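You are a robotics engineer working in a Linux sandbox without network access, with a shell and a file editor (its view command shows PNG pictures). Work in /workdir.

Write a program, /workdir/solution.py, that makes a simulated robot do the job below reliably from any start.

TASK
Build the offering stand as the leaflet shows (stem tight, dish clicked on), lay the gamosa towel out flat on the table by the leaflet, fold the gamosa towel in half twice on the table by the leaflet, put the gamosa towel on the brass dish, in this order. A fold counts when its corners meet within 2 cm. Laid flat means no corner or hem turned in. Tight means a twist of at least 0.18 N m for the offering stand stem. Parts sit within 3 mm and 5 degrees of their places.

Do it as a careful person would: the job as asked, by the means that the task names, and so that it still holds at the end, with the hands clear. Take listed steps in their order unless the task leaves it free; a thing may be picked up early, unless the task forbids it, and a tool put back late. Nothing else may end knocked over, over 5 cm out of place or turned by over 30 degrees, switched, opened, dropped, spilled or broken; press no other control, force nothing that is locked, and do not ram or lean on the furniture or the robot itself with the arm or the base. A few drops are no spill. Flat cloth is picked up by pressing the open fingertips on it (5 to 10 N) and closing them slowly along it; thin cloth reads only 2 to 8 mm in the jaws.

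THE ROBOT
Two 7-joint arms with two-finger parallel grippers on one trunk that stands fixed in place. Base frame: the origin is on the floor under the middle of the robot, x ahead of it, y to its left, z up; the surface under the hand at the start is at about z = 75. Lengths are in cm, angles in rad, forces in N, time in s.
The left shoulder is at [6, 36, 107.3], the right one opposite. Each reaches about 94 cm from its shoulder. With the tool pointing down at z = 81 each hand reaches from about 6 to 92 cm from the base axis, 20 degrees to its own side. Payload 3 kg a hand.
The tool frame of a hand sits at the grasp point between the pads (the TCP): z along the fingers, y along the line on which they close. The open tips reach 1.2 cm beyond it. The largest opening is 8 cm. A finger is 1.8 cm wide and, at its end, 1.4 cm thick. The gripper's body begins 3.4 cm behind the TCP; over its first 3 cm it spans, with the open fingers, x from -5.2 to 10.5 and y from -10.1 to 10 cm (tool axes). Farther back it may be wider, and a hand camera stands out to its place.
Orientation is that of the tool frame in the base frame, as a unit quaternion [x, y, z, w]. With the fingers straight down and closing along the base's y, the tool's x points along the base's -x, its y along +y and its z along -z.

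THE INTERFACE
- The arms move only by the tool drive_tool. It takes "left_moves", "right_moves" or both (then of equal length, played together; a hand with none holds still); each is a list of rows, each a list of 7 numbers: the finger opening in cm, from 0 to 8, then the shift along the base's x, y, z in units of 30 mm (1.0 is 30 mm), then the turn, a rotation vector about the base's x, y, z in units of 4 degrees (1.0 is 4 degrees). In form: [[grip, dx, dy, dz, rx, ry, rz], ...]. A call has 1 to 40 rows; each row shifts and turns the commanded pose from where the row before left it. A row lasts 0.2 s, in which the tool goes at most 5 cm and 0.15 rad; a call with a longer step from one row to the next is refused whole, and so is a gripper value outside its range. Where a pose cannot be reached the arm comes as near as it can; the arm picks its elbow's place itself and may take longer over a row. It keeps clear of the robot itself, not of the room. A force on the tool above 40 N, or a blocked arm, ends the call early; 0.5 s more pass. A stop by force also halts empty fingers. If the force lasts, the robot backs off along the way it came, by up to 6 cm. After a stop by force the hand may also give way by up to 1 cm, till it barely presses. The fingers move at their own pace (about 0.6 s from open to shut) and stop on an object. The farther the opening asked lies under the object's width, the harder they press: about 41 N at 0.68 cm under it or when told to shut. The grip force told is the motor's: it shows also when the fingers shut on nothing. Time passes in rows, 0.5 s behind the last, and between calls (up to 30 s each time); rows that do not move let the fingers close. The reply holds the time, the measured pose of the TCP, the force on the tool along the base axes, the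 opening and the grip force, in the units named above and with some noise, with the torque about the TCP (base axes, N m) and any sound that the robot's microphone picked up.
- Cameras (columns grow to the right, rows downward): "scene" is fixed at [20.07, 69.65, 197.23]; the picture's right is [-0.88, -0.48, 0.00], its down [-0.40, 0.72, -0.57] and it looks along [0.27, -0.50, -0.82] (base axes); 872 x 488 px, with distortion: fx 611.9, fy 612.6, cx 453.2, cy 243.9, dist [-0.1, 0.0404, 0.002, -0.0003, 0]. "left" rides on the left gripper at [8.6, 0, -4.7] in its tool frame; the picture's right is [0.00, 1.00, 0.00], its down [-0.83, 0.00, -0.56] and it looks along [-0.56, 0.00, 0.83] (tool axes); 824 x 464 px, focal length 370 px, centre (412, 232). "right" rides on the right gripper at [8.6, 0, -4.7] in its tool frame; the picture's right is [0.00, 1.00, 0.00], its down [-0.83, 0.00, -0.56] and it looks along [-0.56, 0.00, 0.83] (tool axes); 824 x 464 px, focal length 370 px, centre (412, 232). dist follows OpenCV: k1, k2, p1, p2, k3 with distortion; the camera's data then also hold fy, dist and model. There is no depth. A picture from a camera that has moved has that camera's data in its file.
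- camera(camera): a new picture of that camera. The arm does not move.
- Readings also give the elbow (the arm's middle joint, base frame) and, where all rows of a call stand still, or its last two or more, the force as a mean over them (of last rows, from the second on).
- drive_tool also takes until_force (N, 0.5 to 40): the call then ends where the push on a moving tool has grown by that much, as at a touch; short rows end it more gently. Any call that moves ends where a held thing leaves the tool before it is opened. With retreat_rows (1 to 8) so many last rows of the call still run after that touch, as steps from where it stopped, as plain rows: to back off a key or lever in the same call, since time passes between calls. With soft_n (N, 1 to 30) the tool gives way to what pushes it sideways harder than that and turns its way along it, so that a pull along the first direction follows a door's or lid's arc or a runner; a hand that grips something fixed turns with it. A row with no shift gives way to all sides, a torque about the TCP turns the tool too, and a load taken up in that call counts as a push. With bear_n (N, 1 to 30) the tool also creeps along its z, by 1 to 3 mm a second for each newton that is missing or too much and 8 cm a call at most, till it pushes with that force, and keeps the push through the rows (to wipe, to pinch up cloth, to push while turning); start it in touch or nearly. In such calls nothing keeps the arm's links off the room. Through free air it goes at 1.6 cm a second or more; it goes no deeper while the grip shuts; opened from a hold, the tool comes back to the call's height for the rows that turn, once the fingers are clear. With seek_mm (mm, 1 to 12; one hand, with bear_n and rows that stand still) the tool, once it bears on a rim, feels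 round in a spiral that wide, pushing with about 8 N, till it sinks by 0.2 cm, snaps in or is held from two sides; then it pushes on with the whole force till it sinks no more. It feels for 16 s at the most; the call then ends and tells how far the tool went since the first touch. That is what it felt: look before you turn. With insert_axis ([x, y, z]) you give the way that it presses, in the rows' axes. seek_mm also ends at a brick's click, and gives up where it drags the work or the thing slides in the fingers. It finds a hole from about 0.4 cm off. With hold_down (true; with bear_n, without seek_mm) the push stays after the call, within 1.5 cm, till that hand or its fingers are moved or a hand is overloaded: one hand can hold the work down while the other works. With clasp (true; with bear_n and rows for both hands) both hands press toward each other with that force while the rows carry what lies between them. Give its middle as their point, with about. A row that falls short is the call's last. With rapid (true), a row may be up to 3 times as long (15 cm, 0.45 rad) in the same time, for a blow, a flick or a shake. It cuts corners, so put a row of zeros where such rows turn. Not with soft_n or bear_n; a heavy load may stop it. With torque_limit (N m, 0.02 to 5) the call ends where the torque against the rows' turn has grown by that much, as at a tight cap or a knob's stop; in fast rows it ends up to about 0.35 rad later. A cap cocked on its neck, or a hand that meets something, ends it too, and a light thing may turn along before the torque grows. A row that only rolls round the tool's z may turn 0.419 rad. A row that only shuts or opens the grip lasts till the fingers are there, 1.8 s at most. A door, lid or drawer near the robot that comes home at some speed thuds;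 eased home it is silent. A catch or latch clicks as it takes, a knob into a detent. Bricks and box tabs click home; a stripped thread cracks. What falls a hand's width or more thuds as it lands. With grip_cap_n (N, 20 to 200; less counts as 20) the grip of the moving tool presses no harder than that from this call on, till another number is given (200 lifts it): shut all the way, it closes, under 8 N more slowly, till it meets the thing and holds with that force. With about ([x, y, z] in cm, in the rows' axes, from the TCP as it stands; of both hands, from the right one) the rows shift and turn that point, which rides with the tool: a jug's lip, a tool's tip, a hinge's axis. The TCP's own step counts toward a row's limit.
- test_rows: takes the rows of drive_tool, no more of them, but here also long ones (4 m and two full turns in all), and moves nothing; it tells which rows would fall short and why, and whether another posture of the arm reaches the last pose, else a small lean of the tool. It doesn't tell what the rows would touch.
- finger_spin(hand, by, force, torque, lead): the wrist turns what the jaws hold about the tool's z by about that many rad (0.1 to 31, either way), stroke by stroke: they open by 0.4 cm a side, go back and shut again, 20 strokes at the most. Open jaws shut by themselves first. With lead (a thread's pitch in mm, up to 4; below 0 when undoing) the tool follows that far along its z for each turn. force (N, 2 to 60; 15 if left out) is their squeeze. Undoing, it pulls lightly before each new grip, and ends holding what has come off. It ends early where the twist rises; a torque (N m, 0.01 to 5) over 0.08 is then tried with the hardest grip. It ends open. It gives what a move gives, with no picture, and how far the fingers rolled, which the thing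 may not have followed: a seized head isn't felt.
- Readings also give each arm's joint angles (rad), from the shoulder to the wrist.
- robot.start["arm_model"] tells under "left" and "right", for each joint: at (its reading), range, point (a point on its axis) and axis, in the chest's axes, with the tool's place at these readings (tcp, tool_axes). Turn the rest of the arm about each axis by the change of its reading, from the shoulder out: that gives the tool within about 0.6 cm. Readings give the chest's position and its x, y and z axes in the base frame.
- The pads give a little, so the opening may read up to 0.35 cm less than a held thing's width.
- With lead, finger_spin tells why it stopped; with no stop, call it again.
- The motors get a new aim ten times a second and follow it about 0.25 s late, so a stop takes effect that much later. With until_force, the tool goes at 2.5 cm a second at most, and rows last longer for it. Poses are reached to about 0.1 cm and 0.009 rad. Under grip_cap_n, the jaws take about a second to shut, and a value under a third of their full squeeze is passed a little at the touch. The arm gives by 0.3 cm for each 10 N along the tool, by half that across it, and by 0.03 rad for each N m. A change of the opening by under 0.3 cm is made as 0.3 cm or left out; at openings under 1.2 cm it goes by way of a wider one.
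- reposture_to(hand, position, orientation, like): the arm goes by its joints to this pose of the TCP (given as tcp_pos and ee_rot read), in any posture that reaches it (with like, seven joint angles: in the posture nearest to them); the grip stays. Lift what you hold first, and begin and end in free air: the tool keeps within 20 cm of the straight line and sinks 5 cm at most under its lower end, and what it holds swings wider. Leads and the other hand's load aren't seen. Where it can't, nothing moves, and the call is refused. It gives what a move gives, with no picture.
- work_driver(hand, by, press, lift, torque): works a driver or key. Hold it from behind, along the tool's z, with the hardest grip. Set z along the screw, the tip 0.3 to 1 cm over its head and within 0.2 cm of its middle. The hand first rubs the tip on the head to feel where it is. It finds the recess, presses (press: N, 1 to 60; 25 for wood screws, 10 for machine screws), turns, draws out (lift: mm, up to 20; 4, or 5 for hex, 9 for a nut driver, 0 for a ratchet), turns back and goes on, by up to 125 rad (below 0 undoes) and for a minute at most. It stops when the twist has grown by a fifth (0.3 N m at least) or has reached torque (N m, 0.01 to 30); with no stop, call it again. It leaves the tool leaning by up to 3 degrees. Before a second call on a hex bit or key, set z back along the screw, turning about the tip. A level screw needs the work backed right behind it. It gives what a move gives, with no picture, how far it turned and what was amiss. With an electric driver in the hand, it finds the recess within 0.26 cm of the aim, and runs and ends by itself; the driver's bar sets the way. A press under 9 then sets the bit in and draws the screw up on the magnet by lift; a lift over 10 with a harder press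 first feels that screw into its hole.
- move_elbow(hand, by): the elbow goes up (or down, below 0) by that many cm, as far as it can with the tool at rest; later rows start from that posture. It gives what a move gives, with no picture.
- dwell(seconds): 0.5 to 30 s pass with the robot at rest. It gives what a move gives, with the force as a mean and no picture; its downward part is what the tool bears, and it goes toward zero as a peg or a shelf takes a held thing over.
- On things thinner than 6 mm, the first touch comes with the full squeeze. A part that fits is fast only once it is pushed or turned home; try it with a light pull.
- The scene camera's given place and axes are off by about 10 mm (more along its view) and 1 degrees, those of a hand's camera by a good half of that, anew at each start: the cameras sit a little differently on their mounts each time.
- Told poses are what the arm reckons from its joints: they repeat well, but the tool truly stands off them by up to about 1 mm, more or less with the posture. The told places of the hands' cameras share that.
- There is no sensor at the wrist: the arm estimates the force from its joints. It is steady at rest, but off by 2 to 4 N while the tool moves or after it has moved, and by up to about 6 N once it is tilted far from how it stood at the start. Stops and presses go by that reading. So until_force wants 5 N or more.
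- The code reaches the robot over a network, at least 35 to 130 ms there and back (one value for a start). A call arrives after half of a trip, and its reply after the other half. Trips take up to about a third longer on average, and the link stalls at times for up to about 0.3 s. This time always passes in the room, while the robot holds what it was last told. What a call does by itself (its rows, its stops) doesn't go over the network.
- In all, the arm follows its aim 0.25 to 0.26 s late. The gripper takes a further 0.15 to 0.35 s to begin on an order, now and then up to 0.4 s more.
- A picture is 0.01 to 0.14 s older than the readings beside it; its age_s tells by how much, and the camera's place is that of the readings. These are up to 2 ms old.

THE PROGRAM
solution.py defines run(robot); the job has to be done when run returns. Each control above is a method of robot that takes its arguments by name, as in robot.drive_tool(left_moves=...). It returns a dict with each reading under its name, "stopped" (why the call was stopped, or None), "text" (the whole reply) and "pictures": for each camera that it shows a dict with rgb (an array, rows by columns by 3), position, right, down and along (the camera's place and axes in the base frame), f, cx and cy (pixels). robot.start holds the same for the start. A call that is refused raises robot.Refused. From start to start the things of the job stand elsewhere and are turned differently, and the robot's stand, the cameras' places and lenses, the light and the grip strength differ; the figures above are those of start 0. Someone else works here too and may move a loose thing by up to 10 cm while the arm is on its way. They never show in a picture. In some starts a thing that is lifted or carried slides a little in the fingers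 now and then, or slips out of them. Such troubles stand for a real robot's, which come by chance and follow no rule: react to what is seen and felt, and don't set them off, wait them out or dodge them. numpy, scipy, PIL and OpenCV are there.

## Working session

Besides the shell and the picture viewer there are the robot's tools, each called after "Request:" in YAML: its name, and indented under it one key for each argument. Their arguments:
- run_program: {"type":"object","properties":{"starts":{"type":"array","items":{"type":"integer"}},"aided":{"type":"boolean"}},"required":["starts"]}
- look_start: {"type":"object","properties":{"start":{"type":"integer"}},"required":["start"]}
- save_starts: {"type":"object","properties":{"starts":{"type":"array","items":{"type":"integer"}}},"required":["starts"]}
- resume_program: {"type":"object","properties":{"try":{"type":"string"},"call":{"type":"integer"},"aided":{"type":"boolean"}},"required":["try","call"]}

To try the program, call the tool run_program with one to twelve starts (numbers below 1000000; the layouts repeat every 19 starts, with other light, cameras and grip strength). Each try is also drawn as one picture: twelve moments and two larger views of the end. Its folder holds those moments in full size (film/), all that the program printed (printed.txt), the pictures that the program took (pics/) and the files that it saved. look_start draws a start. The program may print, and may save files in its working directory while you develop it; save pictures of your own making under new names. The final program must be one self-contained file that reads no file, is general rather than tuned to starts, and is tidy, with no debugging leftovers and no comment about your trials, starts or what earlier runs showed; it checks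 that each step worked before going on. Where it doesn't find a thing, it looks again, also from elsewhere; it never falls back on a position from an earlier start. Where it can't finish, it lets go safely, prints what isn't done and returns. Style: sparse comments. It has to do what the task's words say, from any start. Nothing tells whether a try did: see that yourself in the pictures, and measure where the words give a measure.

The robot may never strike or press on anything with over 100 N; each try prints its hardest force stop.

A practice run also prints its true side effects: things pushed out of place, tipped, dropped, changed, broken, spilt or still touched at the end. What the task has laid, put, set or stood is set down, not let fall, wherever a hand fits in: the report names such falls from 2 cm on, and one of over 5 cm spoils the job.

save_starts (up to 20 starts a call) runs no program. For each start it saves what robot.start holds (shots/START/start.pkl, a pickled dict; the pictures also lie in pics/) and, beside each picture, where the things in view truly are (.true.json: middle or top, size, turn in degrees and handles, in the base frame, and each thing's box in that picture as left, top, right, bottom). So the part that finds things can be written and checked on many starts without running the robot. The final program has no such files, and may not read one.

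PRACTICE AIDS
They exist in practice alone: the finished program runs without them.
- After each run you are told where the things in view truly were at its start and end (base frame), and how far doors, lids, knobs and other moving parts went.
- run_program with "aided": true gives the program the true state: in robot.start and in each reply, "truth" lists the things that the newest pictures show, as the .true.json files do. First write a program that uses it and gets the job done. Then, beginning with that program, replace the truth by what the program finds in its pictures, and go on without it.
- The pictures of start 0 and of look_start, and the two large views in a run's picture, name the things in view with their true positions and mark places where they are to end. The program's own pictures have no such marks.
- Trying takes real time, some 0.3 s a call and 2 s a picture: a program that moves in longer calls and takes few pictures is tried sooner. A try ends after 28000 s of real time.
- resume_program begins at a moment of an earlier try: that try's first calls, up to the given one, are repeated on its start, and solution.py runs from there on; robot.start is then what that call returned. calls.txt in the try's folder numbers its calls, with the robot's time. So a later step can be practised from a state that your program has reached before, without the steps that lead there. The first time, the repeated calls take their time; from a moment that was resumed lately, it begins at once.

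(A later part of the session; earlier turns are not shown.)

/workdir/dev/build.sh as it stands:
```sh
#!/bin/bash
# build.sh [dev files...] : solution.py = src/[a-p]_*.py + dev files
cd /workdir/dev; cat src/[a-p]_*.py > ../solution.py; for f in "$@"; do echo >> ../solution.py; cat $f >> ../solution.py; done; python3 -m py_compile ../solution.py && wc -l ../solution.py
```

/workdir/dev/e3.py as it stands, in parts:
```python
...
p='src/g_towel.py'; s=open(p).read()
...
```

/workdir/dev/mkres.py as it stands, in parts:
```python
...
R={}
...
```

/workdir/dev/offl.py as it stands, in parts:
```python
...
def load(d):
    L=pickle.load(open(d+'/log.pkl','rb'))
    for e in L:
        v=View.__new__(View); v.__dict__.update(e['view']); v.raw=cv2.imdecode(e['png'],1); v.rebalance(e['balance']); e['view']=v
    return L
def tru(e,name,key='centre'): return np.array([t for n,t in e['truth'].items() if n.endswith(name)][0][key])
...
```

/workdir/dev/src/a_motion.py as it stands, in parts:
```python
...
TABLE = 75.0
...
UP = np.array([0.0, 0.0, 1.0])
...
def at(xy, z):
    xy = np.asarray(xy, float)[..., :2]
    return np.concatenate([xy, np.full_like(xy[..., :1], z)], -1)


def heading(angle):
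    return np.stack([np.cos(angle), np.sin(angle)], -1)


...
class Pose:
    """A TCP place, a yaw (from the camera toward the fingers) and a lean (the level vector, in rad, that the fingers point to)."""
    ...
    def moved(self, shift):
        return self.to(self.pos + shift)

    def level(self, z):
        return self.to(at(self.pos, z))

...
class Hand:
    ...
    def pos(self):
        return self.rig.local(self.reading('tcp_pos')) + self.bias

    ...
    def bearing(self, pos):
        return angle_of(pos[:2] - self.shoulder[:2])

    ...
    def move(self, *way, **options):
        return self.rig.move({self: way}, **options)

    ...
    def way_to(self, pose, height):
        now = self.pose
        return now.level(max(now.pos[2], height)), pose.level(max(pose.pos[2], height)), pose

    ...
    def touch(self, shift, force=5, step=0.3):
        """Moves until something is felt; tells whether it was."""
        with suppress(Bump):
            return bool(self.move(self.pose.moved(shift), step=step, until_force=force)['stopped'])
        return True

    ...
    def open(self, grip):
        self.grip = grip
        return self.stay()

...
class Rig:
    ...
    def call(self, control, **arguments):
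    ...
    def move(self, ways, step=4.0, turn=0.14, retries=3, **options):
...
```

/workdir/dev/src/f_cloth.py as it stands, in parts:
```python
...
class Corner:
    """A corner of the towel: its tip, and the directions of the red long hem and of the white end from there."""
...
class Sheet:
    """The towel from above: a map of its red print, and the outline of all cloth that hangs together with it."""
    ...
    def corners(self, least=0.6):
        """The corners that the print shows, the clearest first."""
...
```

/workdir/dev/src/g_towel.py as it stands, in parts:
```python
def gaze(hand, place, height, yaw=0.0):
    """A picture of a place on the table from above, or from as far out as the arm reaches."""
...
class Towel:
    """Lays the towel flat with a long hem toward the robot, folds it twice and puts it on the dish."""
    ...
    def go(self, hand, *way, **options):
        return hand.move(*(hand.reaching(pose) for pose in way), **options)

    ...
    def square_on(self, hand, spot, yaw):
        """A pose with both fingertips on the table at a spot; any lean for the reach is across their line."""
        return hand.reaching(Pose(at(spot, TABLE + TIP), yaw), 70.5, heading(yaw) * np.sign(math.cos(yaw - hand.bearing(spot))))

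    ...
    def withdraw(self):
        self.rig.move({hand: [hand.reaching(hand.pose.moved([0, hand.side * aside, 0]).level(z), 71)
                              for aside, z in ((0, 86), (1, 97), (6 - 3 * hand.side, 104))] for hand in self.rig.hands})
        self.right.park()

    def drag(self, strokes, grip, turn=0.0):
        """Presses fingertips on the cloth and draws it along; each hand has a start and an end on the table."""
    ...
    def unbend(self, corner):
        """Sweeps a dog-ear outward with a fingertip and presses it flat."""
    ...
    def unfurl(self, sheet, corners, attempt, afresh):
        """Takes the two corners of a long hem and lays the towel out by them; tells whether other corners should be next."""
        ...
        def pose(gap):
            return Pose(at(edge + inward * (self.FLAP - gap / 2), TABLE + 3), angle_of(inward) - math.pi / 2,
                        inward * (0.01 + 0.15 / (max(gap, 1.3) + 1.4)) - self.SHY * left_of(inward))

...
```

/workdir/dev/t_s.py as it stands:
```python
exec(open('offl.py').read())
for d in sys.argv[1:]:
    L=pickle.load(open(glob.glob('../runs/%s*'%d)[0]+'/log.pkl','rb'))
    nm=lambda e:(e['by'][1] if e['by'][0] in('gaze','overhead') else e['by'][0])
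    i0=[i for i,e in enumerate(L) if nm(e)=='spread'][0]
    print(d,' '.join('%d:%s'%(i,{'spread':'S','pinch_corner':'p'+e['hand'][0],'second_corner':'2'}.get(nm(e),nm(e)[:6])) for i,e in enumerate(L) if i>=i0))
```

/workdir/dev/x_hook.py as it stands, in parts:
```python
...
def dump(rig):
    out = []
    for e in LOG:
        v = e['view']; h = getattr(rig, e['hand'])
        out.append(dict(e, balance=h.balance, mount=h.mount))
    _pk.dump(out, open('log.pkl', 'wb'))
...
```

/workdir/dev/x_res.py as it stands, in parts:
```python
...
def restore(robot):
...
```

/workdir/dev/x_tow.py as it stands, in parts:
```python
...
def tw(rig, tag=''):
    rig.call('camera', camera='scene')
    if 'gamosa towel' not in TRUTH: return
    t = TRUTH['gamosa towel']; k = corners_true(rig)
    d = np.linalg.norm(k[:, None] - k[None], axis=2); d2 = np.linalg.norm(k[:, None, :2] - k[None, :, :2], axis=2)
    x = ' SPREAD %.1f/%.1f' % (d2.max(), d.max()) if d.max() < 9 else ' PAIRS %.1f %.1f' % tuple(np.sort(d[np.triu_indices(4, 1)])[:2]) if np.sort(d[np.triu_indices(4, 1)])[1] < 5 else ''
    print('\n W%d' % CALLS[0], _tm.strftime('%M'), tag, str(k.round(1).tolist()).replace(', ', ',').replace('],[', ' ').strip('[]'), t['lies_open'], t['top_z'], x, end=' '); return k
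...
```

```bash
cd /workdir/dev; cat t_z.py; for s in 209 213 214 218 220; do echo == $s; python3 t_s.py 133_start$s | tail -3; done
```

```text
exec(open('offl.py').read())
# t_z.py cols box RUN:idx,idx ...   (box = x0,y0,x1,y1,z)
ims=[]; st=float(os.environ.get('ST',.08)); x0,y0,x1,y1,z=map(float,sys.argv[2].split(','))
for a in sys.argv[3:]:
    r,ii=a.split(':'); L=load(glob.glob('../runs/%s*'%r.replace('/','_start'))[0])
    for i in ii.split(','):
        e=L[int(i)]
        P=grid((x0,y0),(x1,y1),st); c,ok=e['view'].sample(at(P,z),464); im=u8(255*(c/255)**1.5).copy()
        if 'gamosa towel' in e['truth'] and 'own_corners' in e['truth']['gamosa towel']:
          for n,p in zip('CBAD',tru(e,'towel','own_corners')):
            q=tuple(int(v) for v in ((p[:2]-(x0,y0))/st)[::-1]); cv2.circle(im,q,2,(0,0,255),-1); cv2.putText(im,n,q,0,.5,(0,200,255),1)
        cv2.putText(im,'%s:%s'%(r,i),(3,14),0,.5,(255,255,0),1); ims.append(im)
mont(ims,int(sys.argv[1]))
== 209
133_start209 36:S 37:pl 38:2 39:2 40:pr 41:S 42:S 43:pl 44:pr 45:pr 46:S 47:S 48:fold_a 49:S 50:pl 51:pr 52:S 53:S 54:pl 55:2 56:2 57:2 58:S 59:pl 60:pl 61:pl 62:pl 63:S 64:pl
== 213
133_start213 36:S 37:pl 38:2 39:2 40:pr 41:S 42:S 43:fold_a 44:folded 45:folded 46:fold_a 47:folded 48:folded 49:folded
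== 214
133_start214 43:S 44:pl 45:2 46:2 47:pr 48:S 49:pl 50:pl 51:pl 52:pl 53:S 54:2 55:2 56:2 57:S 58:2 59:2 60:2 61:S 62:pl 63:pl 64:pl 65:pl 66:S 67:S
== 218
133_start218 43:S 44:pl 45:2 46:2 47:pr 48:pr 49:S 50:S 51:fold_a 52:folded 53:folded 54:fold_a 55:S 56:S 57:2 58:pr 59:pr 60:S 61:pl 62:S 63:pl 64:S
== 220
133_start220 36:S 37:pl 38:2 39:pr 40:S 41:2 42:2 43:pr 44:S 45:pl 46:S 47:pl 48:S 49:pl 50:2 51:2 52:2 53:S 54:pl 55:2 56:pr 57:S 58:fetch 59:S 60:fetch 61:S 62:fetch 63:S 64:fetch 65:S 66:fetch 67:S 68:fetch 69:S 70:fetch 71:S 72:fetch 73:S 74:fetch 75:S 76:fetch
```

```bash
cd /workdir/dev; ST=.09 python3 t_z.py 3 -3,-8,37,44,75.1 133/209:41,42,46,47,52 133/213:42
```

```text
(no output)
```

View /workdir/tmp/a.png

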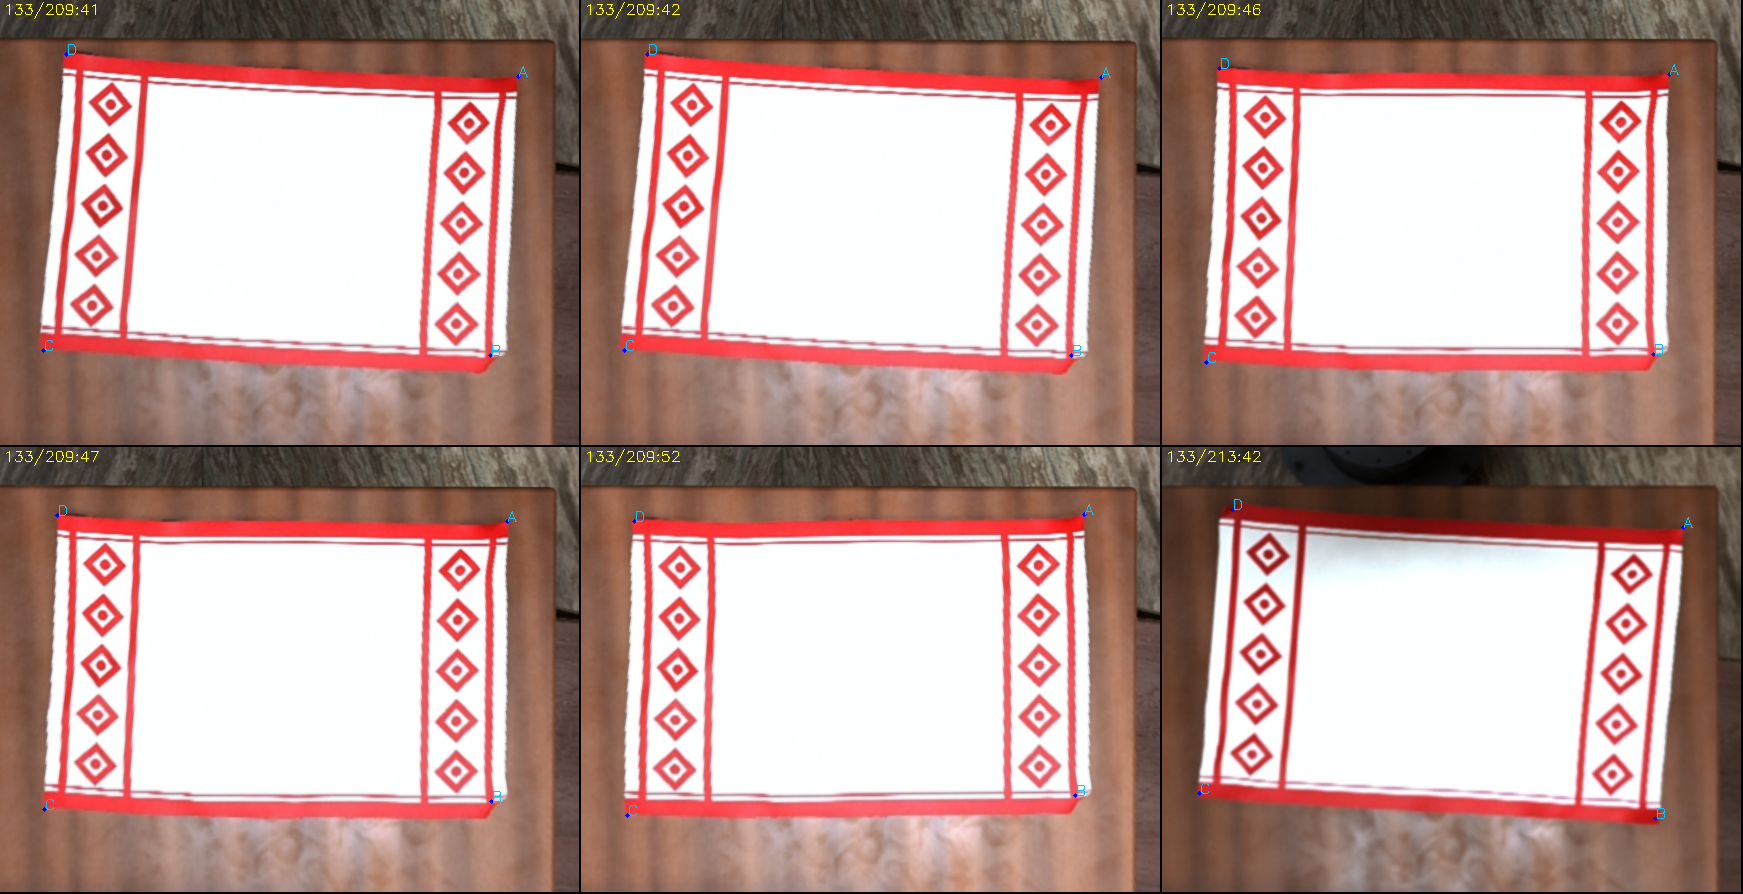

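```bash
cd /workdir/dev; grep -h -A1 "UNB" ../runs/1[12][0-9]_*/printed.txt ../runs/132_*/printed.txt | cut -c1-330 | head -40; ST=.08 python3 t_z.py 3 0,-6,36,40,75.1 133/209:36,38,39 133/214:45,46,48
```

```text
 W266 58 lay 29.7,-4.4,75.1 29.8,36.6,75.1 3.4,37.4,75.4 3.0,-3.4,75.1 0.98 76.1  <3.6,37.5R1.0 29.7,-4.4R0.9 3.2,-3.5L0.9 30.1,37.0L0.8> b-0.11 b-0.01 b0.14 b0.51 UNB30,37 <30.2,36.9L1.0 29.9,-4.5R1.0 3.6,37.4R1.0 3.2,-3.5L0.9> p0.23/0.26 
 W304 00 fold_across 29.7,4.5,75.3 28.7,5.0,75.2 2.1,6.3,75.1 3.0,5.2,75.1 0.51 76.8  PAIRS 1.1 1.4 tc3.3,5.4@88:1.0 out29.6,4.5 top29.6,4.5 chk0.8 out2.4,5.3 top3.3,5.3 chk1.2 tc-3.2,5.5@61:1.0 
--
 W304 59 lay 29.1,-4.3,75.3 30.3,36.8,75.1 4.1,38.5,75.5 2.7,-2.2,75.1 0.99 75.9  <3.9,38.5R1.0 29.0,-4.5R1.0 2.6,-2.5L0.9 30.4,37.1L0.9> b0.03 b0.03 b0.18 b0.48 UNB30,37 <2.6,-2.5L1.0 29.1,-4.7R1.0 3.8,38.6R1.0 30.8,37.0L0.9> p0.26/0.26 
 W344 01 fold_across 30.0,4.7,75.7 29.0,5.2,75.4 2.5,5.3,75.1 3.5,5.0,75.6 0.52 76.5  PAIRS 1.2 1.2 tc3.6,5.1@89:1.0 out29.2,4.8 top29.2,4.8 chk0.6 out2.6,5.0 top3.6,5.0 chk1.1 tc-3.3,5.1@60:1.0 
--
 W461 10 lay 3.7,-2.5,76.0 -0.4,37.6,75.9 25.9,40.5,75.1 28.7,0.5,76.6 1.0 76.6  <25.8,40.7L1.0 3.1,-2.8L1.0 -0.6,38.1R0.9 29.6,-0.1R0.8> b0.15 b0.00 b0.50 b0.09 UNB30,-0 <25.9,40.7L1.0 3.1,-2.9L0.9 -0.6,38.1R0.9 29.7,-0.1R0.9> p0.26/0.26 
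 W501 13 fold_across 3.1,5.3,76.2 2.7,5.2,75.1 29.3,4.6,75.7 28.3,5.8,76.7 0.52 76.7  PAIRS 1.2 1.9 tc3.0,4.9@90:1.0 out29.5,4.8 top29.3,4.8 chk0.3 out2.7,5.1 top3.0,5.1 chk0.6 tc-3.9,4.7@47:1.0 
--
 W332 09 lay 29.8,-3.7,75.1 28.1,36.4,75.1 3.1,37.5,75.6 3.1,-3.1,75.1 0.98 75.7  <3.0,37.8R1.0 3.0,-2.9L0.9 29.7,-3.5R0.9 29.3,37.5L0.6> b-0.25 b-0.05 b0.10 b0.58 UNB29,37 <3.0,37.7R0.9 3.0,-3.0L0.9 29.5,-3.7R0.8> ot29,-4R <29.5,-3.8R0.9 30.8,5.0L0.3> curl29.5,-3.7:1.0 p0.25 <> p0.68 TO <11.5,15.7L0.6> curl11.1,15.0:1.0 <11.7,1
 W414 15 lay 3.8,39.1,75.2 1.6,-2.3,75.1 28.0,-4.1,76.0 30.4,37.1,75.1 0.99 76.0  <27.8,-4.5R1.0 3.8,39.0R0.9 30.1,36.9L0.9 1.4,-2.5L0.9> b-0.18 b0.21 b-0.23 b-0.01 p0.25/0.29 
```

View /workdir/tmp/a.png

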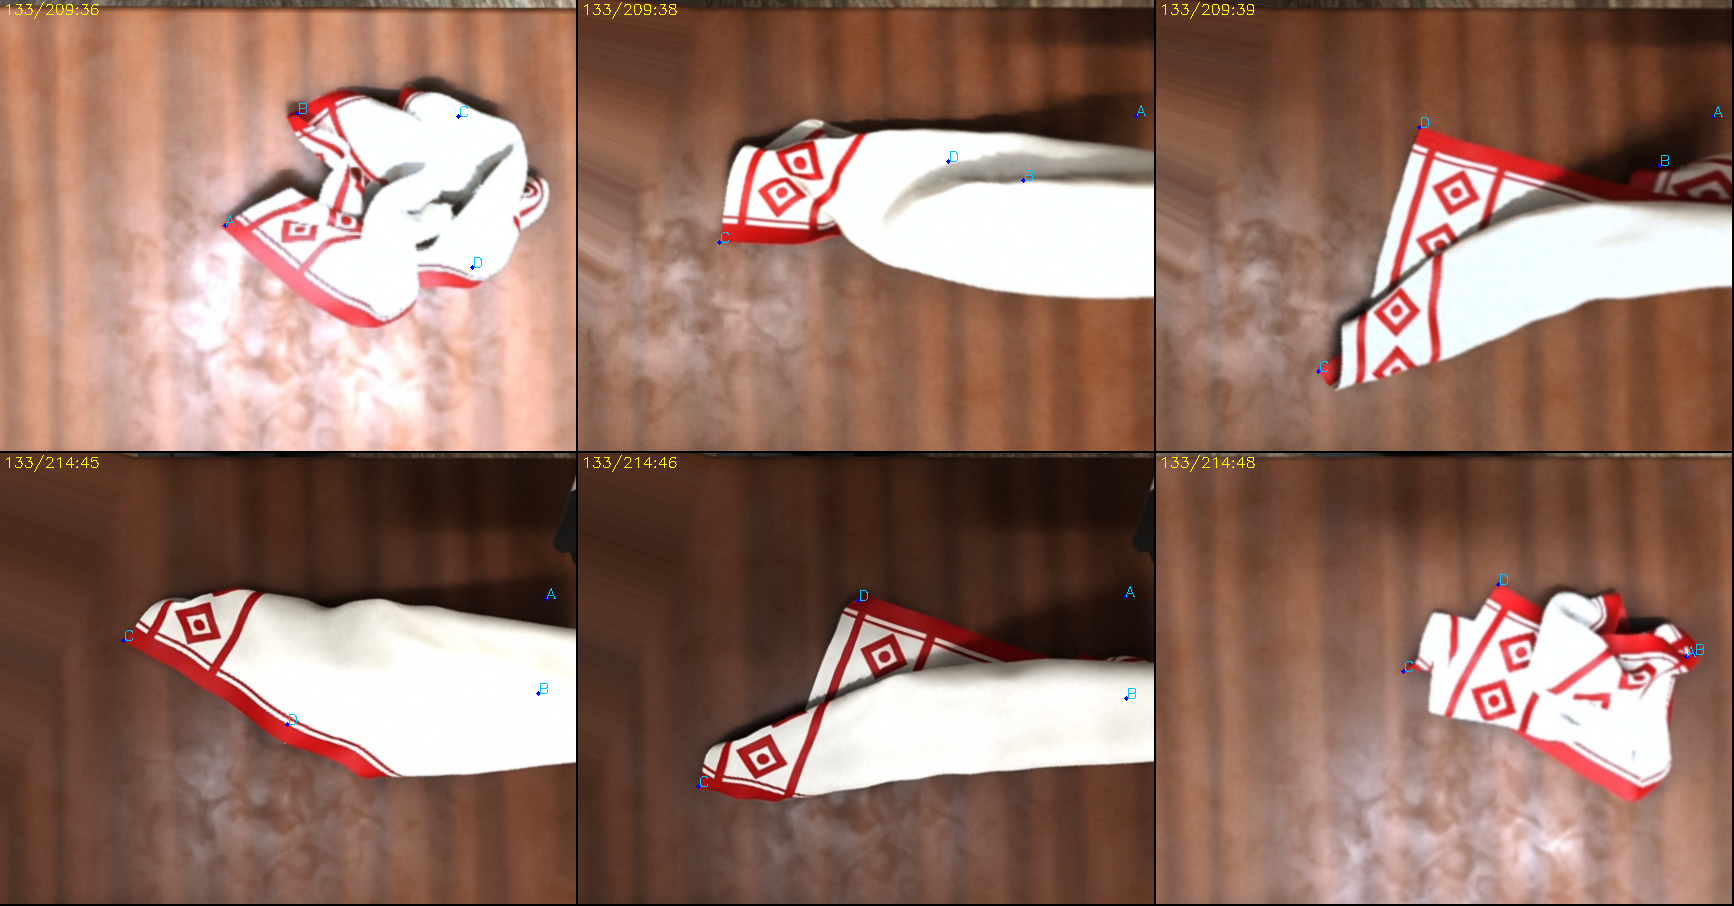

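```bash
cd /workdir/dev; python3 - <<'E'
exec(open('offl.py').read())
L=load('../runs/133_start218')
for i,e in enumerate(L[:44]):
    t=e['truth']
    g=lambda n:[ (tru(e,n).round(1).tolist()) for k in t if k.endswith(n) and 'centre' in t[k]][:1]
    print(i,e['call'],e['by'][:3],e['pos'].round(1),'foot',g('foot'),'stem',g('stem'))
E
head -c 1500 ../runs/133_start220/printed.txt
```

```text
0 2 ['survey', '<lambda>', 'persist'] [ 48.8  26.7 110.6] foot [[50.0, -35.5, 80.3]] stem [[31.3, -43.0, 77.4]]
1 3 ['survey', '<lambda>', 'persist'] [ 48.7 -26.8 110.7] foot [[50.0, -35.5, 80.3]] stem [[31.3, -43.0, 77.4]]
2 5 ['survey', '<lambda>', 'persist'] [ 39.2  22.  118.4] foot [[50.0, -35.5, 80.3]] stem [[31.3, -43.0, 77.4]]
3 6 ['survey', '<lambda>', 'persist'] [ 39.2 -22.  118.4] foot [[50.0, -35.5, 80.3]] stem [[31.3, -43.0, 77.4]]
4 8 ['survey', '<lambda>', 'persist'] [ 57.5  22.  114.1] foot [[50.0, -35.5, 80.3]] stem [[31.3, -43.0, 77.4]]
5 9 ['survey', '<lambda>', 'persist'] [ 57.6 -22.  114. ] foot [[50.0, -35.5, 80.3]] stem [[31.3, -43.0, 77.4]]
6 11 ['survey', '<lambda>', 'persist'] [ 53.4  35.7 112.6] foot [[50.0, -35.5, 80.3]] stem [[31.3, -43.0, 77.4]]
7 12 ['survey', '<lambda>', 'persist'] [ 53.4 -35.6 112.6] foot [[50.0, -35.5, 80.3]] stem [[31.3, -43.0, 77.4]]
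8 14 ['survey', '<lambda>', 'persist'] [ 61.4  30.8 113.3] foot [[50.0, -35.5, 80.3]] stem [[31.3, -43.0, 77.4]]
9 15 ['survey', '<lambda>', 'persist'] [ 61.4 -30.9 113.3] foot [[50.0, -35.5, 80.3]] stem [[31.3, -43.0, 77.4]]
10 19 ['overhead', 'find', 'thread'] [ 22.4 -24.8  98.2] foot [[22.5, -31.0, 80.3]] stem [[3.8, -38.5, 77.4]]
11 22 ['overhead', 'find', 'thread'] [  7.9 -11.6  93.2] foot [[22.5, -31.0, 80.3]] stem [[3.8, -38.5, 77.4]]
12 25 ['pick_upright', 'thread', '<lambda>'] [  7.4 -17.7  83.1] foot [[22.5, -31.0, 80.3]] stem [[3.8, -38.5, 77.4]]
13 32 ['over_rod', 'thread', '<lambda>'] [ 22.5 -30.8  88.1] foot [[22.5, -31.0, 80.3]] stem [[3.8, -38.5, 77.4]]
14 41 ['overhead', 'find', 'thread'] [ 25.3 -25.8  98.3] foot [[22.4, -31.0, 80.3]] stem [[3.8, -38.5, 77.4]]
15 44 ['overhead', 'find', 'thread'] [ 11.5 -22.1  93.2] foot [[22.4, -31.0, 80.3]] stem [[3.8, -38.5, 77.4]]
16 47 ['pick_upright', 'thread', '<lambda>'] [  8.1 -27.2  83.1] foot [[22.4, -31.0, 80.3]] stem [[3.8, -38.5, 77.4]]
17 56 ['over_rod', 'thread', '<lambda>'] [ 22.5 -30.8  88.1] foot [[22.4, -31.0, 80.3]] stem [[3.8, -38.5, 77.4]]
18 65 ['overhead', 'find', 'place_stem'] [  9.2 -40.   93.1] foot [[22.4, -31.0, 80.3]] stem [[3.8, -38.5, 77.4]]
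19 94 ['overhead', 'find', 'place_stem'] [ 36.5 -32.2  93.3] foot [[36.1, -29.2, 80.3]] stem [[31.3, -38.7, 77.4]]
20 97 ['overhead', 'find', 'place_stem'] [ 35.9 -35.   93.1] foot [[36.1, -29.2, 80.3]] stem [[31.3, -38.7, 77.4]]
21 104 ['overhead', 'sweep', 'recover'] [ 28.8 -24.8 105.2] foot [[36.1, -29.2, 80.3]] stem [[31.3, -38.7, 77.4]]
22 107 ['overhead', 'sweep', 'recover'] [ 10.6 -24.7 105. ] foot [[36.1, -29.2, 80.3]] stem [[31.3, -38.7, 77.4]]
23 110 ['overhead', 'sweep', 'recover'] [ 14.7  -4.8 105.3] foot [[36.1, -29.2, 80.3]] stem [[31.3, -38.7, 77.4]]
24 113 ['overhead', 'sweep', 'recover'] [ 24.1   9.5 105.2] foot [[36.1, -29.2, 80.3]] stem [[31.3, -38.7, 77.4]]
25 116 ['overhead', 'find', 'place_stem'] [ 33.6 -33.   93.3] foot [[36.1, -29.2, 80.3]] stem [[31.3, -38.7, 77.4]]
26 135 ['overhead', 'find', 'place_stem'] [ 26.6 -32.3  93.2] foot [[36.1, -29.2, 80.3]] stem [[22.2, -36.3, 78.3]]
27 138 ['pick_upright', 'place_stem', 'persist'] [ 22.2 -36.1  87.5] foot [[36.1, -29.2, 80.3]] stem [[22.2, -36.3, 78.3]]
28 144 ['over_rod', 'place_stem', 'persist'] [ 36.1 -29.   92.5] foot [[36.1, -29.2, 80.3]] stem [[36.0, -29.2, 89.8]]
29 151 ['tighten', 'persist', 'build'] [ 35.8 -29.1  93.7] foot [[36.0, -29.2, 80.3]] stem [[36.0, -29.2, 88.5]]
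30 159 ['tighten', 'persist', 'build'] [ 36.1 -29.   92.8] foot [[36.2, -29.1, 80.3]] stem [[36.2, -29.1, 88.4]]
31 168 ['tighten', 'persist', 'build'] [ 36.3 -29.3  92.7] foot [[36.4, -29.0, 80.3]] stem [[36.4, -29.0, 88.3]]
32 175 ['tighten', 'persist', 'build'] [ 36.4 -28.8  92.6] foot [[36.5, -28.8, 80.3]] stem [[36.5, -28.8, 88.2]]
33 182 ['tighten', 'persist', 'build'] [ 36.7 -28.7  92.5] foot [[36.8, -28.8, 80.3]] stem [[36.8, -28.8, 88.0]]
34 189 ['tighten', 'persist', 'build'] [ 36.8 -28.6  92.5] foot [[36.8, -28.8, 80.3]] stem [[36.8, -28.8, 87.9]]
35 198 ['tighten', 'persist', 'build'] [ 36.9 -28.6  93.2] foot [[37.0, -28.7, 80.3]] stem [[37.0, -28.7, 87.9]]
36 211 ['overhead', 'find', 'place_dish'] [ 35.2 -23.   98.2] foot [[37.0, -28.7, 80.3]] stem [[37.0, -28.7, 87.9]]
37 214 ['overhead', 'find', 'place_dish'] [ 19.5   1.4 108.7] foot [[37.0, -28.7, 80.3]] stem [[37.0, -28.7, 87.9]]
38 217 ['place_dish', 'mount_dish', 'persist'] [ 8.4  8.8 85.3] foot [[37.0, -28.7, 80.3]] stem [[37.0, -28.7, 87.9]]
39 225 ['dish_swing', 'place_dish', 'mount_dish'] [13.6  2.  96.5] foot [[37.0, -28.7, 80.3]] stem [[37.0, -28.7, 87.9]]
40 227 ['dish_swing', 'place_dish', 'mount_dish'] [ 30.1 -21.6 120.1] foot [[37.0, -28.7, 80.3]] stem [[37.0, -28.7, 87.9]]
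41 234 ['overhead', 'see_dish', 'mount_dish'] [ 39.7 -23.3 113.2] foot [[37.0, -28.7, 80.3]] stem [[37.0, -28.7, 87.9]]
42 242 ['overhead', 'see_dish', 'mount_dish'] [ 39.6 -23.4 113.2] foot [[37.0, -28.7, 80.3]] stem [[37.0, -28.7, 87.9]]
43 245 ['gaze', 'spread', 'serve'] [ 25.4  16.9 115.3] foot [[37.0, -28.7, 80.3]] stem [[37.0, -28.7, 87.9]]
STATE 182 {'dish': [26.11, -27.48]} real 318 cpu 10 drive_ 128/262s camera 36/34s repost 2/5s test_r 16/4s robot 290 <> <18.6,11.8R0.5> ot19,12R <18.1,12.3R0.4 9.6,17.3L0.4> p0.26 <2.8,16.8L0.6> <9.2,8.2L0.4 2.7,16.9L0.4 10.3,12.8R0.3 6.4,21.4R0.3> p0.24 span33.7/0.26/0.32 
  !call 225 a pose was out of reach [('l', [14.8, 30.0, 83.0], 4.42), ('r', [12.4, -0.1, 83.0], 4.39)] ['left hand out of reach, approached as far as the arm can: row 20 (row 20: joint 5 at its end (1 is at the shoulder); short by 0.5 cm and 0.052 rad)']

  !call 230 a pose was out of reach [('l', [14.9, 30.0, 82.9], 4.42), ('r', [12.5, -0.1, 80.8], 4.39)] ['left hand out of reach, approached as far as the arm can: row 1 (row 1: joint 5 at its end (1 is at the shoulder); short by 2.2 cm and 0.052 rad)']

  !call 235 a pose was out of reach [('l', [15.0, 30.0, 82.8], 4.42), ('r', [12.5, -0.1, 80.7], 4.39)] ['left hand out of reach, approached as far as the arm can: row 1 (row 1: joint 5 at its end (1 is at the shoulder); short by 2.1 cm and 0.052 rad)']

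  !call 240 the arm met something [('l', [15.0, 29.9, 82.1], 4.42), ('r', [12.4, -0.1, 80.8], 4.39)] ['left hand out of reach, approached as far as the arm can: row 1 (row 1: joint 5 at its end (1 is at the shoulder); short by 1.2 cm and 0.035 rad)']
Could not lay the towel flat: the arm met something.
<> <14.4,-0.2L0.4 15.2,26.2L0.4> ot12,-5R p0.24 <> p0.36 TO <6.8,15.2L0.9> curl6.8,15.0:1.0 <7.0,15.2L1.0 6.1,24.2R0.3> curl6.9,15.0:1.0 p0.21 span32.0/0.26/
```

View /workdir/runs/133_start218/film.png

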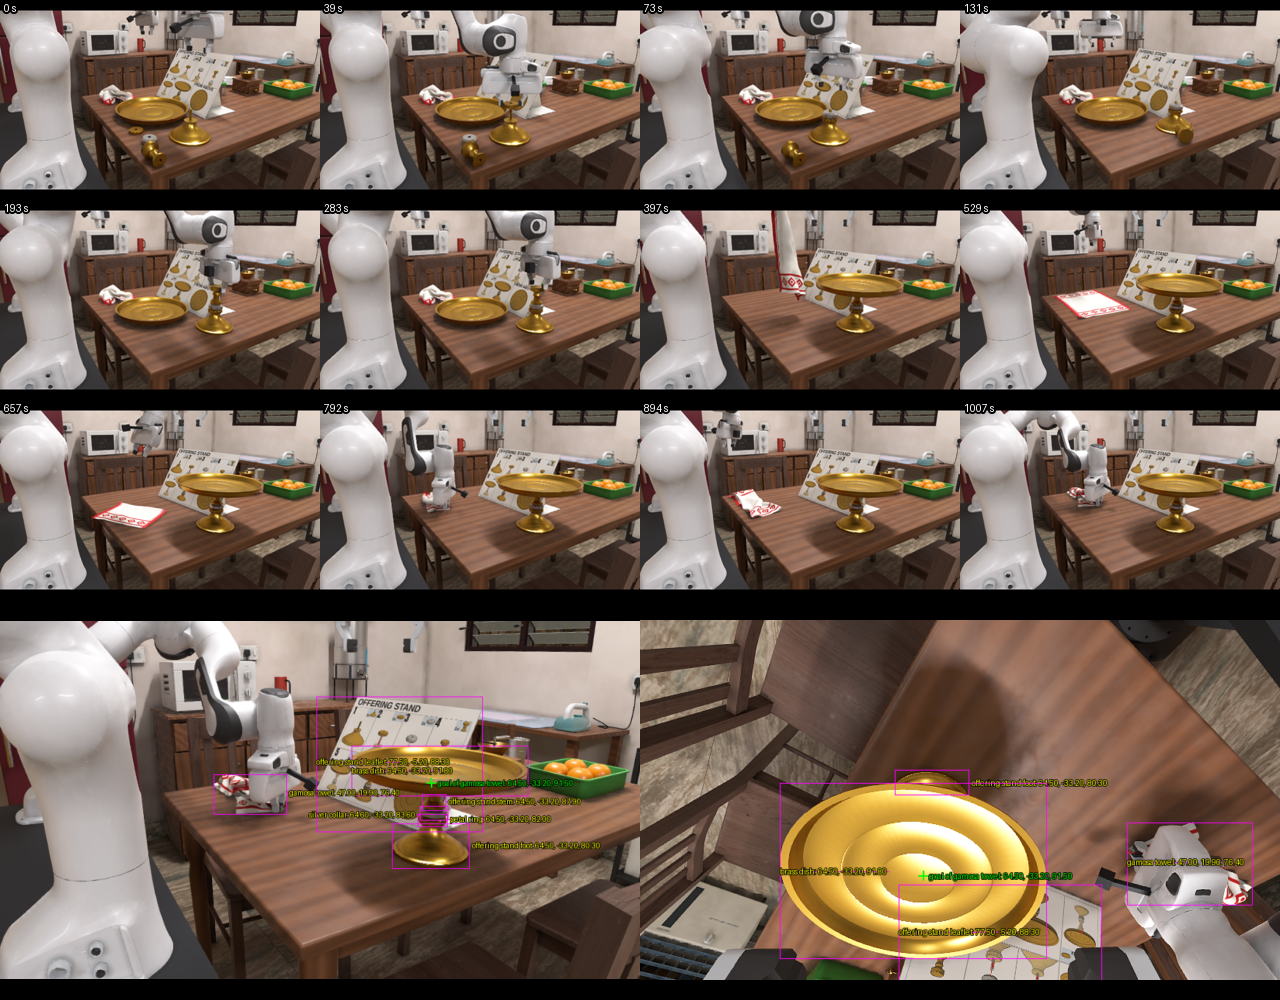

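```bash
cd /workdir/dev; cat mkres.py x_res.py; sed -n 250,270p ../runs/133_start209/calls.txt | cut -c1-150; ST=.06 python3 t_z.py 3 -4,-10,24,26,75.3 133/218:53,54 133/226:46
```

```text
# mkres.py : writes x_res.py with restore(robot) for resumed programs (keyed by the scene camera's place)
import pickle,sys,numpy as np,math,json,glob,re
R={}
for d in sys.argv[1:]:
    d='/workdir/runs/'+d; L=pickle.load(open(d+'/log.pkl','rb'))
    o,ax=L[-1]['frame']; H={e['hand']:(np.round(e['mount'],5).tolist(),np.round(e['balance'],4).tolist()) for e in L}
    dish=eval(re.search(r'STATE \d+ (\{.*\})',open(d+'/printed.txt').read()).group(1))['dish']
    R[tuple(json.load(open(d+'/pics/000_scene.json'))['position'])]=(np.round(o[:2],3).tolist(),round(math.atan2(ax[1,0],ax[0,0]),5),H,dish)
open('/workdir/dev/x_res.py','w').write('''RESS = %r
def restore(robot):
    p = robot.camera(camera='scene')['pictures']['scene']['position']; CALLS[0] = 0
    RES = RESS[min(RESS, key=lambda k: norm(np.subtract(k, p)))]
    rig = Rig(robot); RIG[:] = [rig]; rig.adopt_frame(np.array(RES[0]), RES[1])
    if 'left_tcp_pos' not in rig.state: rig.call('dwell', seconds=0.5)
    for h in rig.hands:
        h.mount, h.balance = map(np.array, RES[2][h.name]); h.grip = 0 if h.gap < 1 else min(h.gap, 8)
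        h.yaw = h.bearing(h.pos) + h.side * h.reading('joint angles')[6]
    return rig, np.array(RES[3])
'''%(R,))
RESS = {(76.93, 74.95, 150.3): ([50.887, 5.879], -0.78103, {'left': ([0.17541, -0.05225, -0.08165, 0.0021, -0.01399, 0.00359], [1.0, 1.1222, 1.31]), 'right': ([0.12542, -0.15238, -1.80625, 0.00596, 0.00544, -0.00358], [1.0, 1.0842, 1.1811])}, [25.9, -29.49]), (1.59, 106.43, 157.94): ([27.5, -5.0], 0.0, {'left': ([0.13101, 0.32348, -0.39512, -0.00125, 0.00486, 0.0058], [1.0, 1.1081, 1.2193]), 'right': ([-0.29663, -0.20387, -0.97346, 0.00827, 0.01047, -0.00467], [1.0032, 1.0, 1.0154])}, [22.46, -30.82]), (20.3, 26.91, 185.41): ([37.5, 9.5], 0.0, {'left': ([0.28153, 0.42949, 0.00323, -0.01285, -0.00568, 0.00194], [1.0, 1.125, 1.2796]), 'right': ([0.85827, -0.22615, 0.35709, 0.00532, 0.00402, 0.00286], [1.0, 1.0672, 1.1416])}, [24.58, -27.77]), (6.79, -97.35, 223.79): ([52.0, 0.0], 0.0, {'left': ([0.46681, -0.77933, -0.33387, 0.00333, 0.0042, 0.00019], [1.0, 1.0839, 1.2169]), 'right': ([-0.39276, -0.09009, -0.03427, 0.00407, 0.00409, 0.00327], [1.0, 1.0757, 1.1474])}, [25.7, -28.09]), (26.72, 15.62, 185.15): ([37.5, -9.5], 0.0, {'left': ([-0.17429, -0.5697, 0.6267, -0.01002, 0.00332, -0.00643], [1.0, 1.0807, 1.2423]), 'right': ([0.09966, 0.78447, -0.10306, 0.01052, -0.00038, 0.00803], [1.0, 1.041, 1.1667])}, [23.53, -30.86]), (18.95, 8.11, 188.2): ([32.5, 0.5], 0.0, {'left': ([0.24271, 0.21876, -0.90777, 0.00144, -0.00299, 0.00225], [1.0, 1.1738, 1.4169]), 'right': ([0.29795, 0.17211, 1.39739, -0.00105, 0.00154, -0.00304], [1.0, 1.0783, 1.2094])}, [24.014999999999997, -28.405833333333344]), (20.32, -92.62, 112.33): ([47.5, -4.5], 0.0, {'left': ([0.50001, -0.50049, 0.44307, 0.00835, -0.0055, 0.00542], [1.0, 1.0573, 1.1957]), 'right': ([-0.07706, -0.1941, -0.02175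, -0.00221, 0.00494, 0.00725], [1.0, 1.1671, 1.3522])}, [24.05, -28.64]), (1.55, -121.51, 204.63): ([42.5, 0.0], 0.0, {'left': ([-0.15589, 0.47173, -0.92712, -5e-05, -0.00763, -0.00502], [1.0, 1.1072, 1.236]), 'right': ([-0.0299, -0.03504, -0.07405, -0.0029, 0.00091, -0.00668], [1.0, 1.0308, 1.0528])}, [22.12, -30.16]), (30.51, 60.09, 159.27): ([37.5, -9.5], 0.0, {'left': ([0.57081, -0.04235, -0.40084, -0.00744, -0.00425, 0.00152], [1.0, 1.1107, 1.281]), 'right': ([0.17663, -0.00205, -0.31096, -0.0028, 0.00187, 0.00535], [1.0, 1.121, 1.2729])}, [23.54, -29.52]), (7.37, -95.48, 110.35): ([32.5, -5.0], 0.0, {'left': ([-0.32494, 0.1069, 0.01437, 0.00406, 0.01023, 0.0031], [1.0, 1.1711, 1.3906]), 'right': ([0.72875, -0.00046, 0.51091, 0.00526, 0.0009, -0.00028], [1.0, 1.0723, 1.1629])}, [21.59, -30.92]), (28.35, 2.47, 188.92): ([37.5, 10.0], 0.0, {'left': ([0.2108, 0.16543, -0.15344, -0.00365, -0.00744, -0.00524], [1.0, 1.1061, 1.3245]), 'right': ([-0.48879, -0.28315, -0.30521, -0.00179, -0.00508, 0.00103], [1.0, 1.0428, 1.121])}, [24.82, -28.89])}
def restore(robot):
    p = robot.camera(camera='scene')['pictures']['scene']['position']; CALLS[0] = 0
    RES = RESS[min(RESS, key=lambda k: norm(np.subtract(k, p)))]
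    rig = Rig(robot); RIG[:] = [rig]; rig.adopt_frame(np.array(RES[0]), RES[1])
    if 'left_tcp_pos' not in rig.state: rig.call('dwell', seconds=0.5)
    for h in rig.hands:
        h.mount, h.balance = map(np.array, RES[2][h.name]); h.grip = 0 if h.gap < 1 else min(h.gap, 8)
        h.yaw = h.bearing(h.pos) + h.side * h.reading('joint angles')[6]
    return rig, np.array(RES[3])
250 437.1 s drive_tool
251 439.2 s drive_tool
252 441.3 s drive_tool
253 446.1 s drive_tool
254 448.6 s drive_tool
255 448.7 s test_rows
256 449.9 s drive_tool
257 453.1 s reposture_to
258 453.2 s camera
259 455.3 s drive_tool
260 455.4 s camera
261 460.2 s drive_tool
262 462.5 s drive_tool
263 465.7 s drive_tool
264 468.1 s drive_tool
265 469.5 s drive_tool
266 469.6 s test_rows
267 472.6 s drive_tool
268 475.9 s reposture_to
269 478.4 s drive_tool
270 478.5 s camera
```

View /workdir/tmp/a.png

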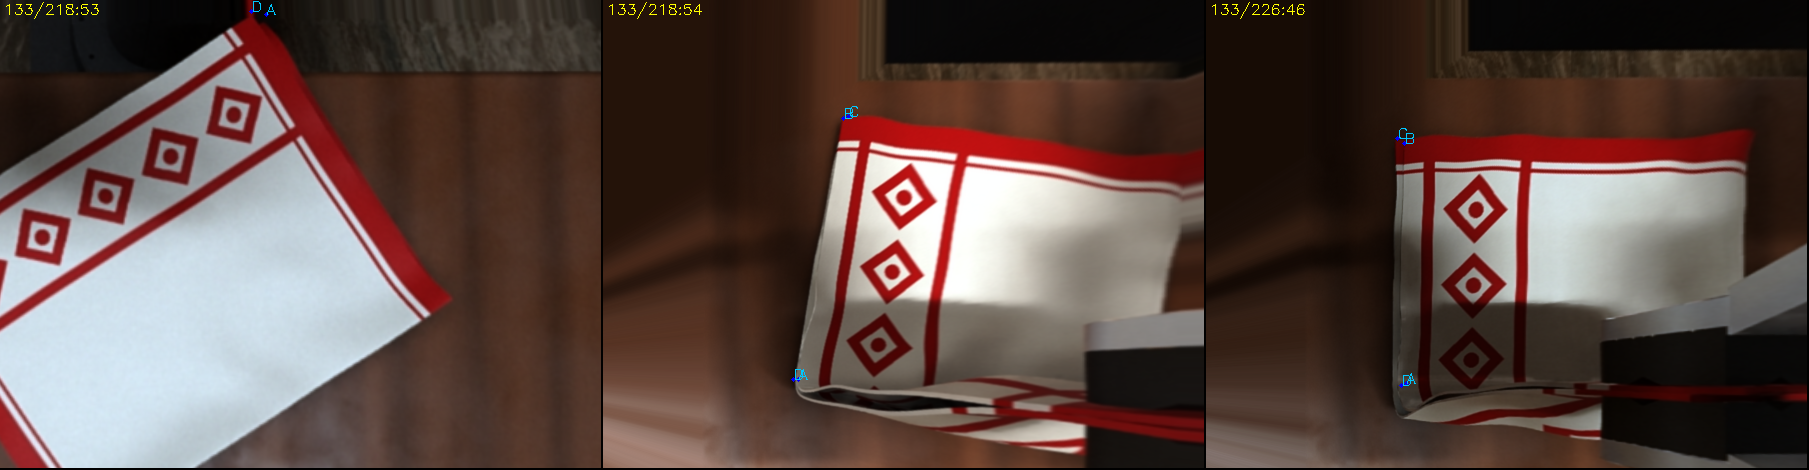

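```bash
cd /workdir/dev; sed -i "s/(\\\\{.\*\\\\})/(\\\\{.*?\\\\})/" mkres.py; python3 mkres.py 133_start209 133_start213 133_start214 133_start220; cat > x_e5.py <<'E'
def run(robot):
    rig, dish = restore(robot); t = Towel(rig, dish); L, R = rig.hands
    def see(tag):
        sheet = Sheet(gaze(L, t.middle - [1, 0], 48), (-4, -14)); tw(rig, tag); return sheet
    try:
        k = tw(rig, 'start')
        if k[3][2] > 76:
            D = lambda: tw(rig, 'D')[3]
            c = Corner(np.array([2.3, -2.3]), heading(rad(88)), heading(rad(-2)))
            t.unbend(c); d = D()
            if d[2] > 75.6:
                def hold(spot, hand=L):
                    hand.grip = 0; p = t.square_on(hand, spot, hand.bearing(spot))
                    t.go(hand, *hand.way_to(p.level(TABLE + 4), 90)); hand.touch(-4 * UP, force=8)
                R.grip = 0; a, b = (Pose(at(c.tip + i * c.inward, TABLE + 3), rad(45)) for i in (4.5, 0.2))
                t.go(R, *R.way_to(a, 90)); R.touch(-4 * UP); z = R.pos[2]; print('z', z)
                R.move(a.level(z + 0.3), b.level(z + 0.3), step=0.5); tw(rig, 'swept')
                R.touch(-2 * UP, force=15); tw(rig, 'pressed'); rig.call('dwell', seconds=6); R.move(R.pose.moved(5 * UP)); d = D()
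                rig.call('dwell', seconds=5); d = D()
            if d[2] > 75.6:
                R.grip = 4.4; t.drag({R: (c.tip + [6, 5], c.tip + [1.5, 5])}, 2); R.move(R.pose.moved(5 * UP)); d = D()
                R.grip = 0; a = Pose(at(d[:2] + [2.5, 2], TABLE + 3), rad(45)); b = Pose(at(d[:2] - [0.3, 0.3], TABLE + 1.8), rad(45))
                t.go(R, a, a.level(TABLE + 1.8), b, b.level(TABLE - 1.2), step=1); tw(rig, 'down'); rig.call('dwell', seconds=2)
                R.move(b.level(TABLE + 5)); D()
        else:
            starts = np.array([[16.5, 32.0], [15.0, 3.0]])
            t.drag({hand: (s, s + [0, 8.5]) for hand, s in zip(rig.hands, starts)}, 4.4); tw(rig, 'out')
            rig.call('dwell', seconds=2); tw(rig, 'out2')
            rig.move({h: [h.pose.moved([0, -8.5, 0])] for h in rig.hands}, step=0.6, bear_n=7); tw(rig, 'back')
            t.withdraw(); sheet = see('seen'); corners = sheet.corners()
            if len(corners) < 4:
                lg = Towel.let_go
                def let_go(self, *a): tw(rig, 'before'); lg(self, *a); tw(rig, 'letgo')
                Towel.let_go = let_go
                cy = Towel.carry
                def carry(self, *a, **k): cy(self, *a, **k); tw(rig, 'carry')
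                Towel.carry = carry
                t.unfurl(sheet, corners, 0, False); see('relaid').corners()
    except Trouble as e: print('T', e)
    finally: dump(rig)
E
./build.sh x_hook.py x_tow.py x_res.py x_e5.py
```

```text
1993 ../solution.py
```

Request:
resume_program:
  try: "133_start209"
  call: 257
  aided: true

```text
start 209: the program ran to its end; ended at 483 s after 18 calls; force stops 0; side effects: none; picture: runs/134_start209/film.png
truly, at the start (base frame, cm): offering stand foot middle [77.1, -29.3, 80.3], turned -91.0 degrees; petal ring middle [59.9, -17.0, 75.6], turned -21.0 degrees; silver collar middle [61.4, -27.8, 76.0], turned -9.0 degrees; offering stand stem middle [60.2, -37.5, 77.4], turned -160.0 degrees; brass dish middle [74.0, -4.0, 76.7], turned -90.0 degrees; gamosa towel middle [67.5, 26.8, 76.9], its own corners [[61.3, 30.7, 76.1], [61.1, 17.8, 78.3], [70.0, 12.0, 76.1], [73.4, 31.8, 75.1]], 28% lying open; table by the leaflet top [74.5, 0.0, 75.0], turned -90.0 degrees; brass dish top [74.0, -4.0, 76.5], turned -90.0 degrees
truly, at the end (base frame, cm): offering stand foot middle [77.2, -29.4, 80.3], turned -91.0 degrees; brass dish middle [77.2, -29.4, 91.7], turned -91.0 degrees; gamosa towel middle [68.6, 17.7, 75.1], its own corners [[80.7, -3.9, 75.1], [82.4, 37.6, 75.1], [56.3, 39.1, 75.4], [54.0, -1.9, 75.3]], 99% lying open; table by the leaflet top [74.5, 0.0, 75.0], turned -90.0 degrees; brass dish top [77.2, -29.4, 91.5], turned -91.0 degrees

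 W1 08 start 28.5,-4.1,75.1 29.0,36.1,75.1 3.9,38.7,75.2 1.9,-2.0,75.3 0.99 75.6  
 W6 08 out 28.6,4.2,75.1 29.6,42.8,72.7 4.2,44.8,71.5 2.2,6.2,75.3 0.94 75.6  
 W8 08 out2 28.7,4.2,75.1 29.6,42.9,72.7 4.2,44.7,71.5 2.2,6.2,75.3 0.94 75.6  
 W10 08 back 28.7,-3.9,75.1 30.4,37.6,75.1 4.3,39.1,75.4 2.0,-1.9,75.3 0.99 75.8  
 W17 08 seen 28.7,-3.9,75.1 30.4,37.6,75.1 4.3,39.1,75.4 2.0,-1.9,75.3 0.99 75.8  <4.4,39.1R1.0 30.3,37.7L0.9 2.0,-2.2L0.9 28.4,-4.2R0.9>
```

Request:
resume_program:
  try: "133_start213"
  call: 266
  aided: true

```text
start 213: the program ran to its end; ended at 512 s after 32 calls; force stops 0; side effects: none; picture: runs/135_start213/film.png
truly, at the start (base frame, cm): offering stand foot middle [60.0, -35.5, 80.3], turned -90.0 degrees; petal ring middle [46.0, -24.7, 75.6], turned 20.0 degrees; silver collar middle [44.3, -33.3, 76.0], turned 2.0 degrees; offering stand stem middle [42.0, -42.8, 77.4], turned -153.0 degrees; brass dish middle [59.0, -9.0, 76.7], turned -90.0 degrees; gamosa towel middle [52.5, 21.8, 76.9], its own corners [[46.2, 25.7, 76.1], [46.1, 12.8, 78.3], [55.0, 7.1, 76.1], [58.4, 26.9, 75.1]], 28% lying open; table by the leaflet top [59.5, -5.0, 75.0], turned -90.0 degrees; brass dish top [59.0, -9.0, 76.5], turned -90.0 degrees; offering stand leaflet middle [85.0, -5.0, 88.3], turned -90.0 degrees
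truly, at the end (base frame, cm): offering stand foot middle [60.0, -35.7, 80.3], turned -86.0 degrees; brass dish middle [60.0, -35.7, 91.8], turned -141.0 degrees; gamosa towel middle [51.1, 11.2, 75.1], its own corners [[60.4, -11.7, 75.1], [67.0, 29.0, 76.1], [41.4, 33.9, 75.5], [34.7, -6.5, 74.7]], 100% lying open; table by the leaflet top [59.5, -5.0, 75.0], turned -90.0 degrees; brass dish top [60.0, -35.7, 91.5], turned -141.0 degrees

 W1 17 start 28.2,-4.6,75.1 30.4,36.4,76.1 4.2,38.9,75.5 2.6,-1.7,76.4 1.0 76.4  UNB2,-2 
 W10 18 D 28.2,-4.6,75.1 30.4,36.4,76.1 4.2,38.9,75.5 2.0,-2.2,76.0 1.0 76.1  z 76.46

 W14 18 swept 28.2,-4.6,75.1 30.4,36.4,76.1 4.2,38.9,75.5 1.7,-2.4,75.3 1.0 76.1  
 W16 18 pressed 28.2,-4.6,75.1 30.4,36.4,76.1 4.2,38.9,75.5 1.7,-2.4,75.1 1.0 76.1  
 W19 18 D 28.2,-4.6,75.1 30.4,36.4,76.1 4.2,38.9,75.5 2.0,-2.2,76.0 1.0 76.1  
 W21 18 D 28.2,-4.6,75.1 30.4,36.4,76.1 4.2,38.9,75.5 2.0,-2.2,76.0 1.0 76.1  
 W26 18 D 22.9,-6.7,75.1 29.5,34.0,76.1 3.9,38.9,75.5 -2.8,-1.6,74.6 1.0 76.1  
 W28 18 down 22.9,-6.7,75.1 29.5,34.0,76.1 3.9,38.9,75.5 -1.8,-1.8,72.9 1.0 76.1  
 W31 18 D 22.9,-6.7,75.1 29.5,34.0,76.1 3.9,38.9,75.5 -2.8,-1.5,74.6 1.0 76.1
```

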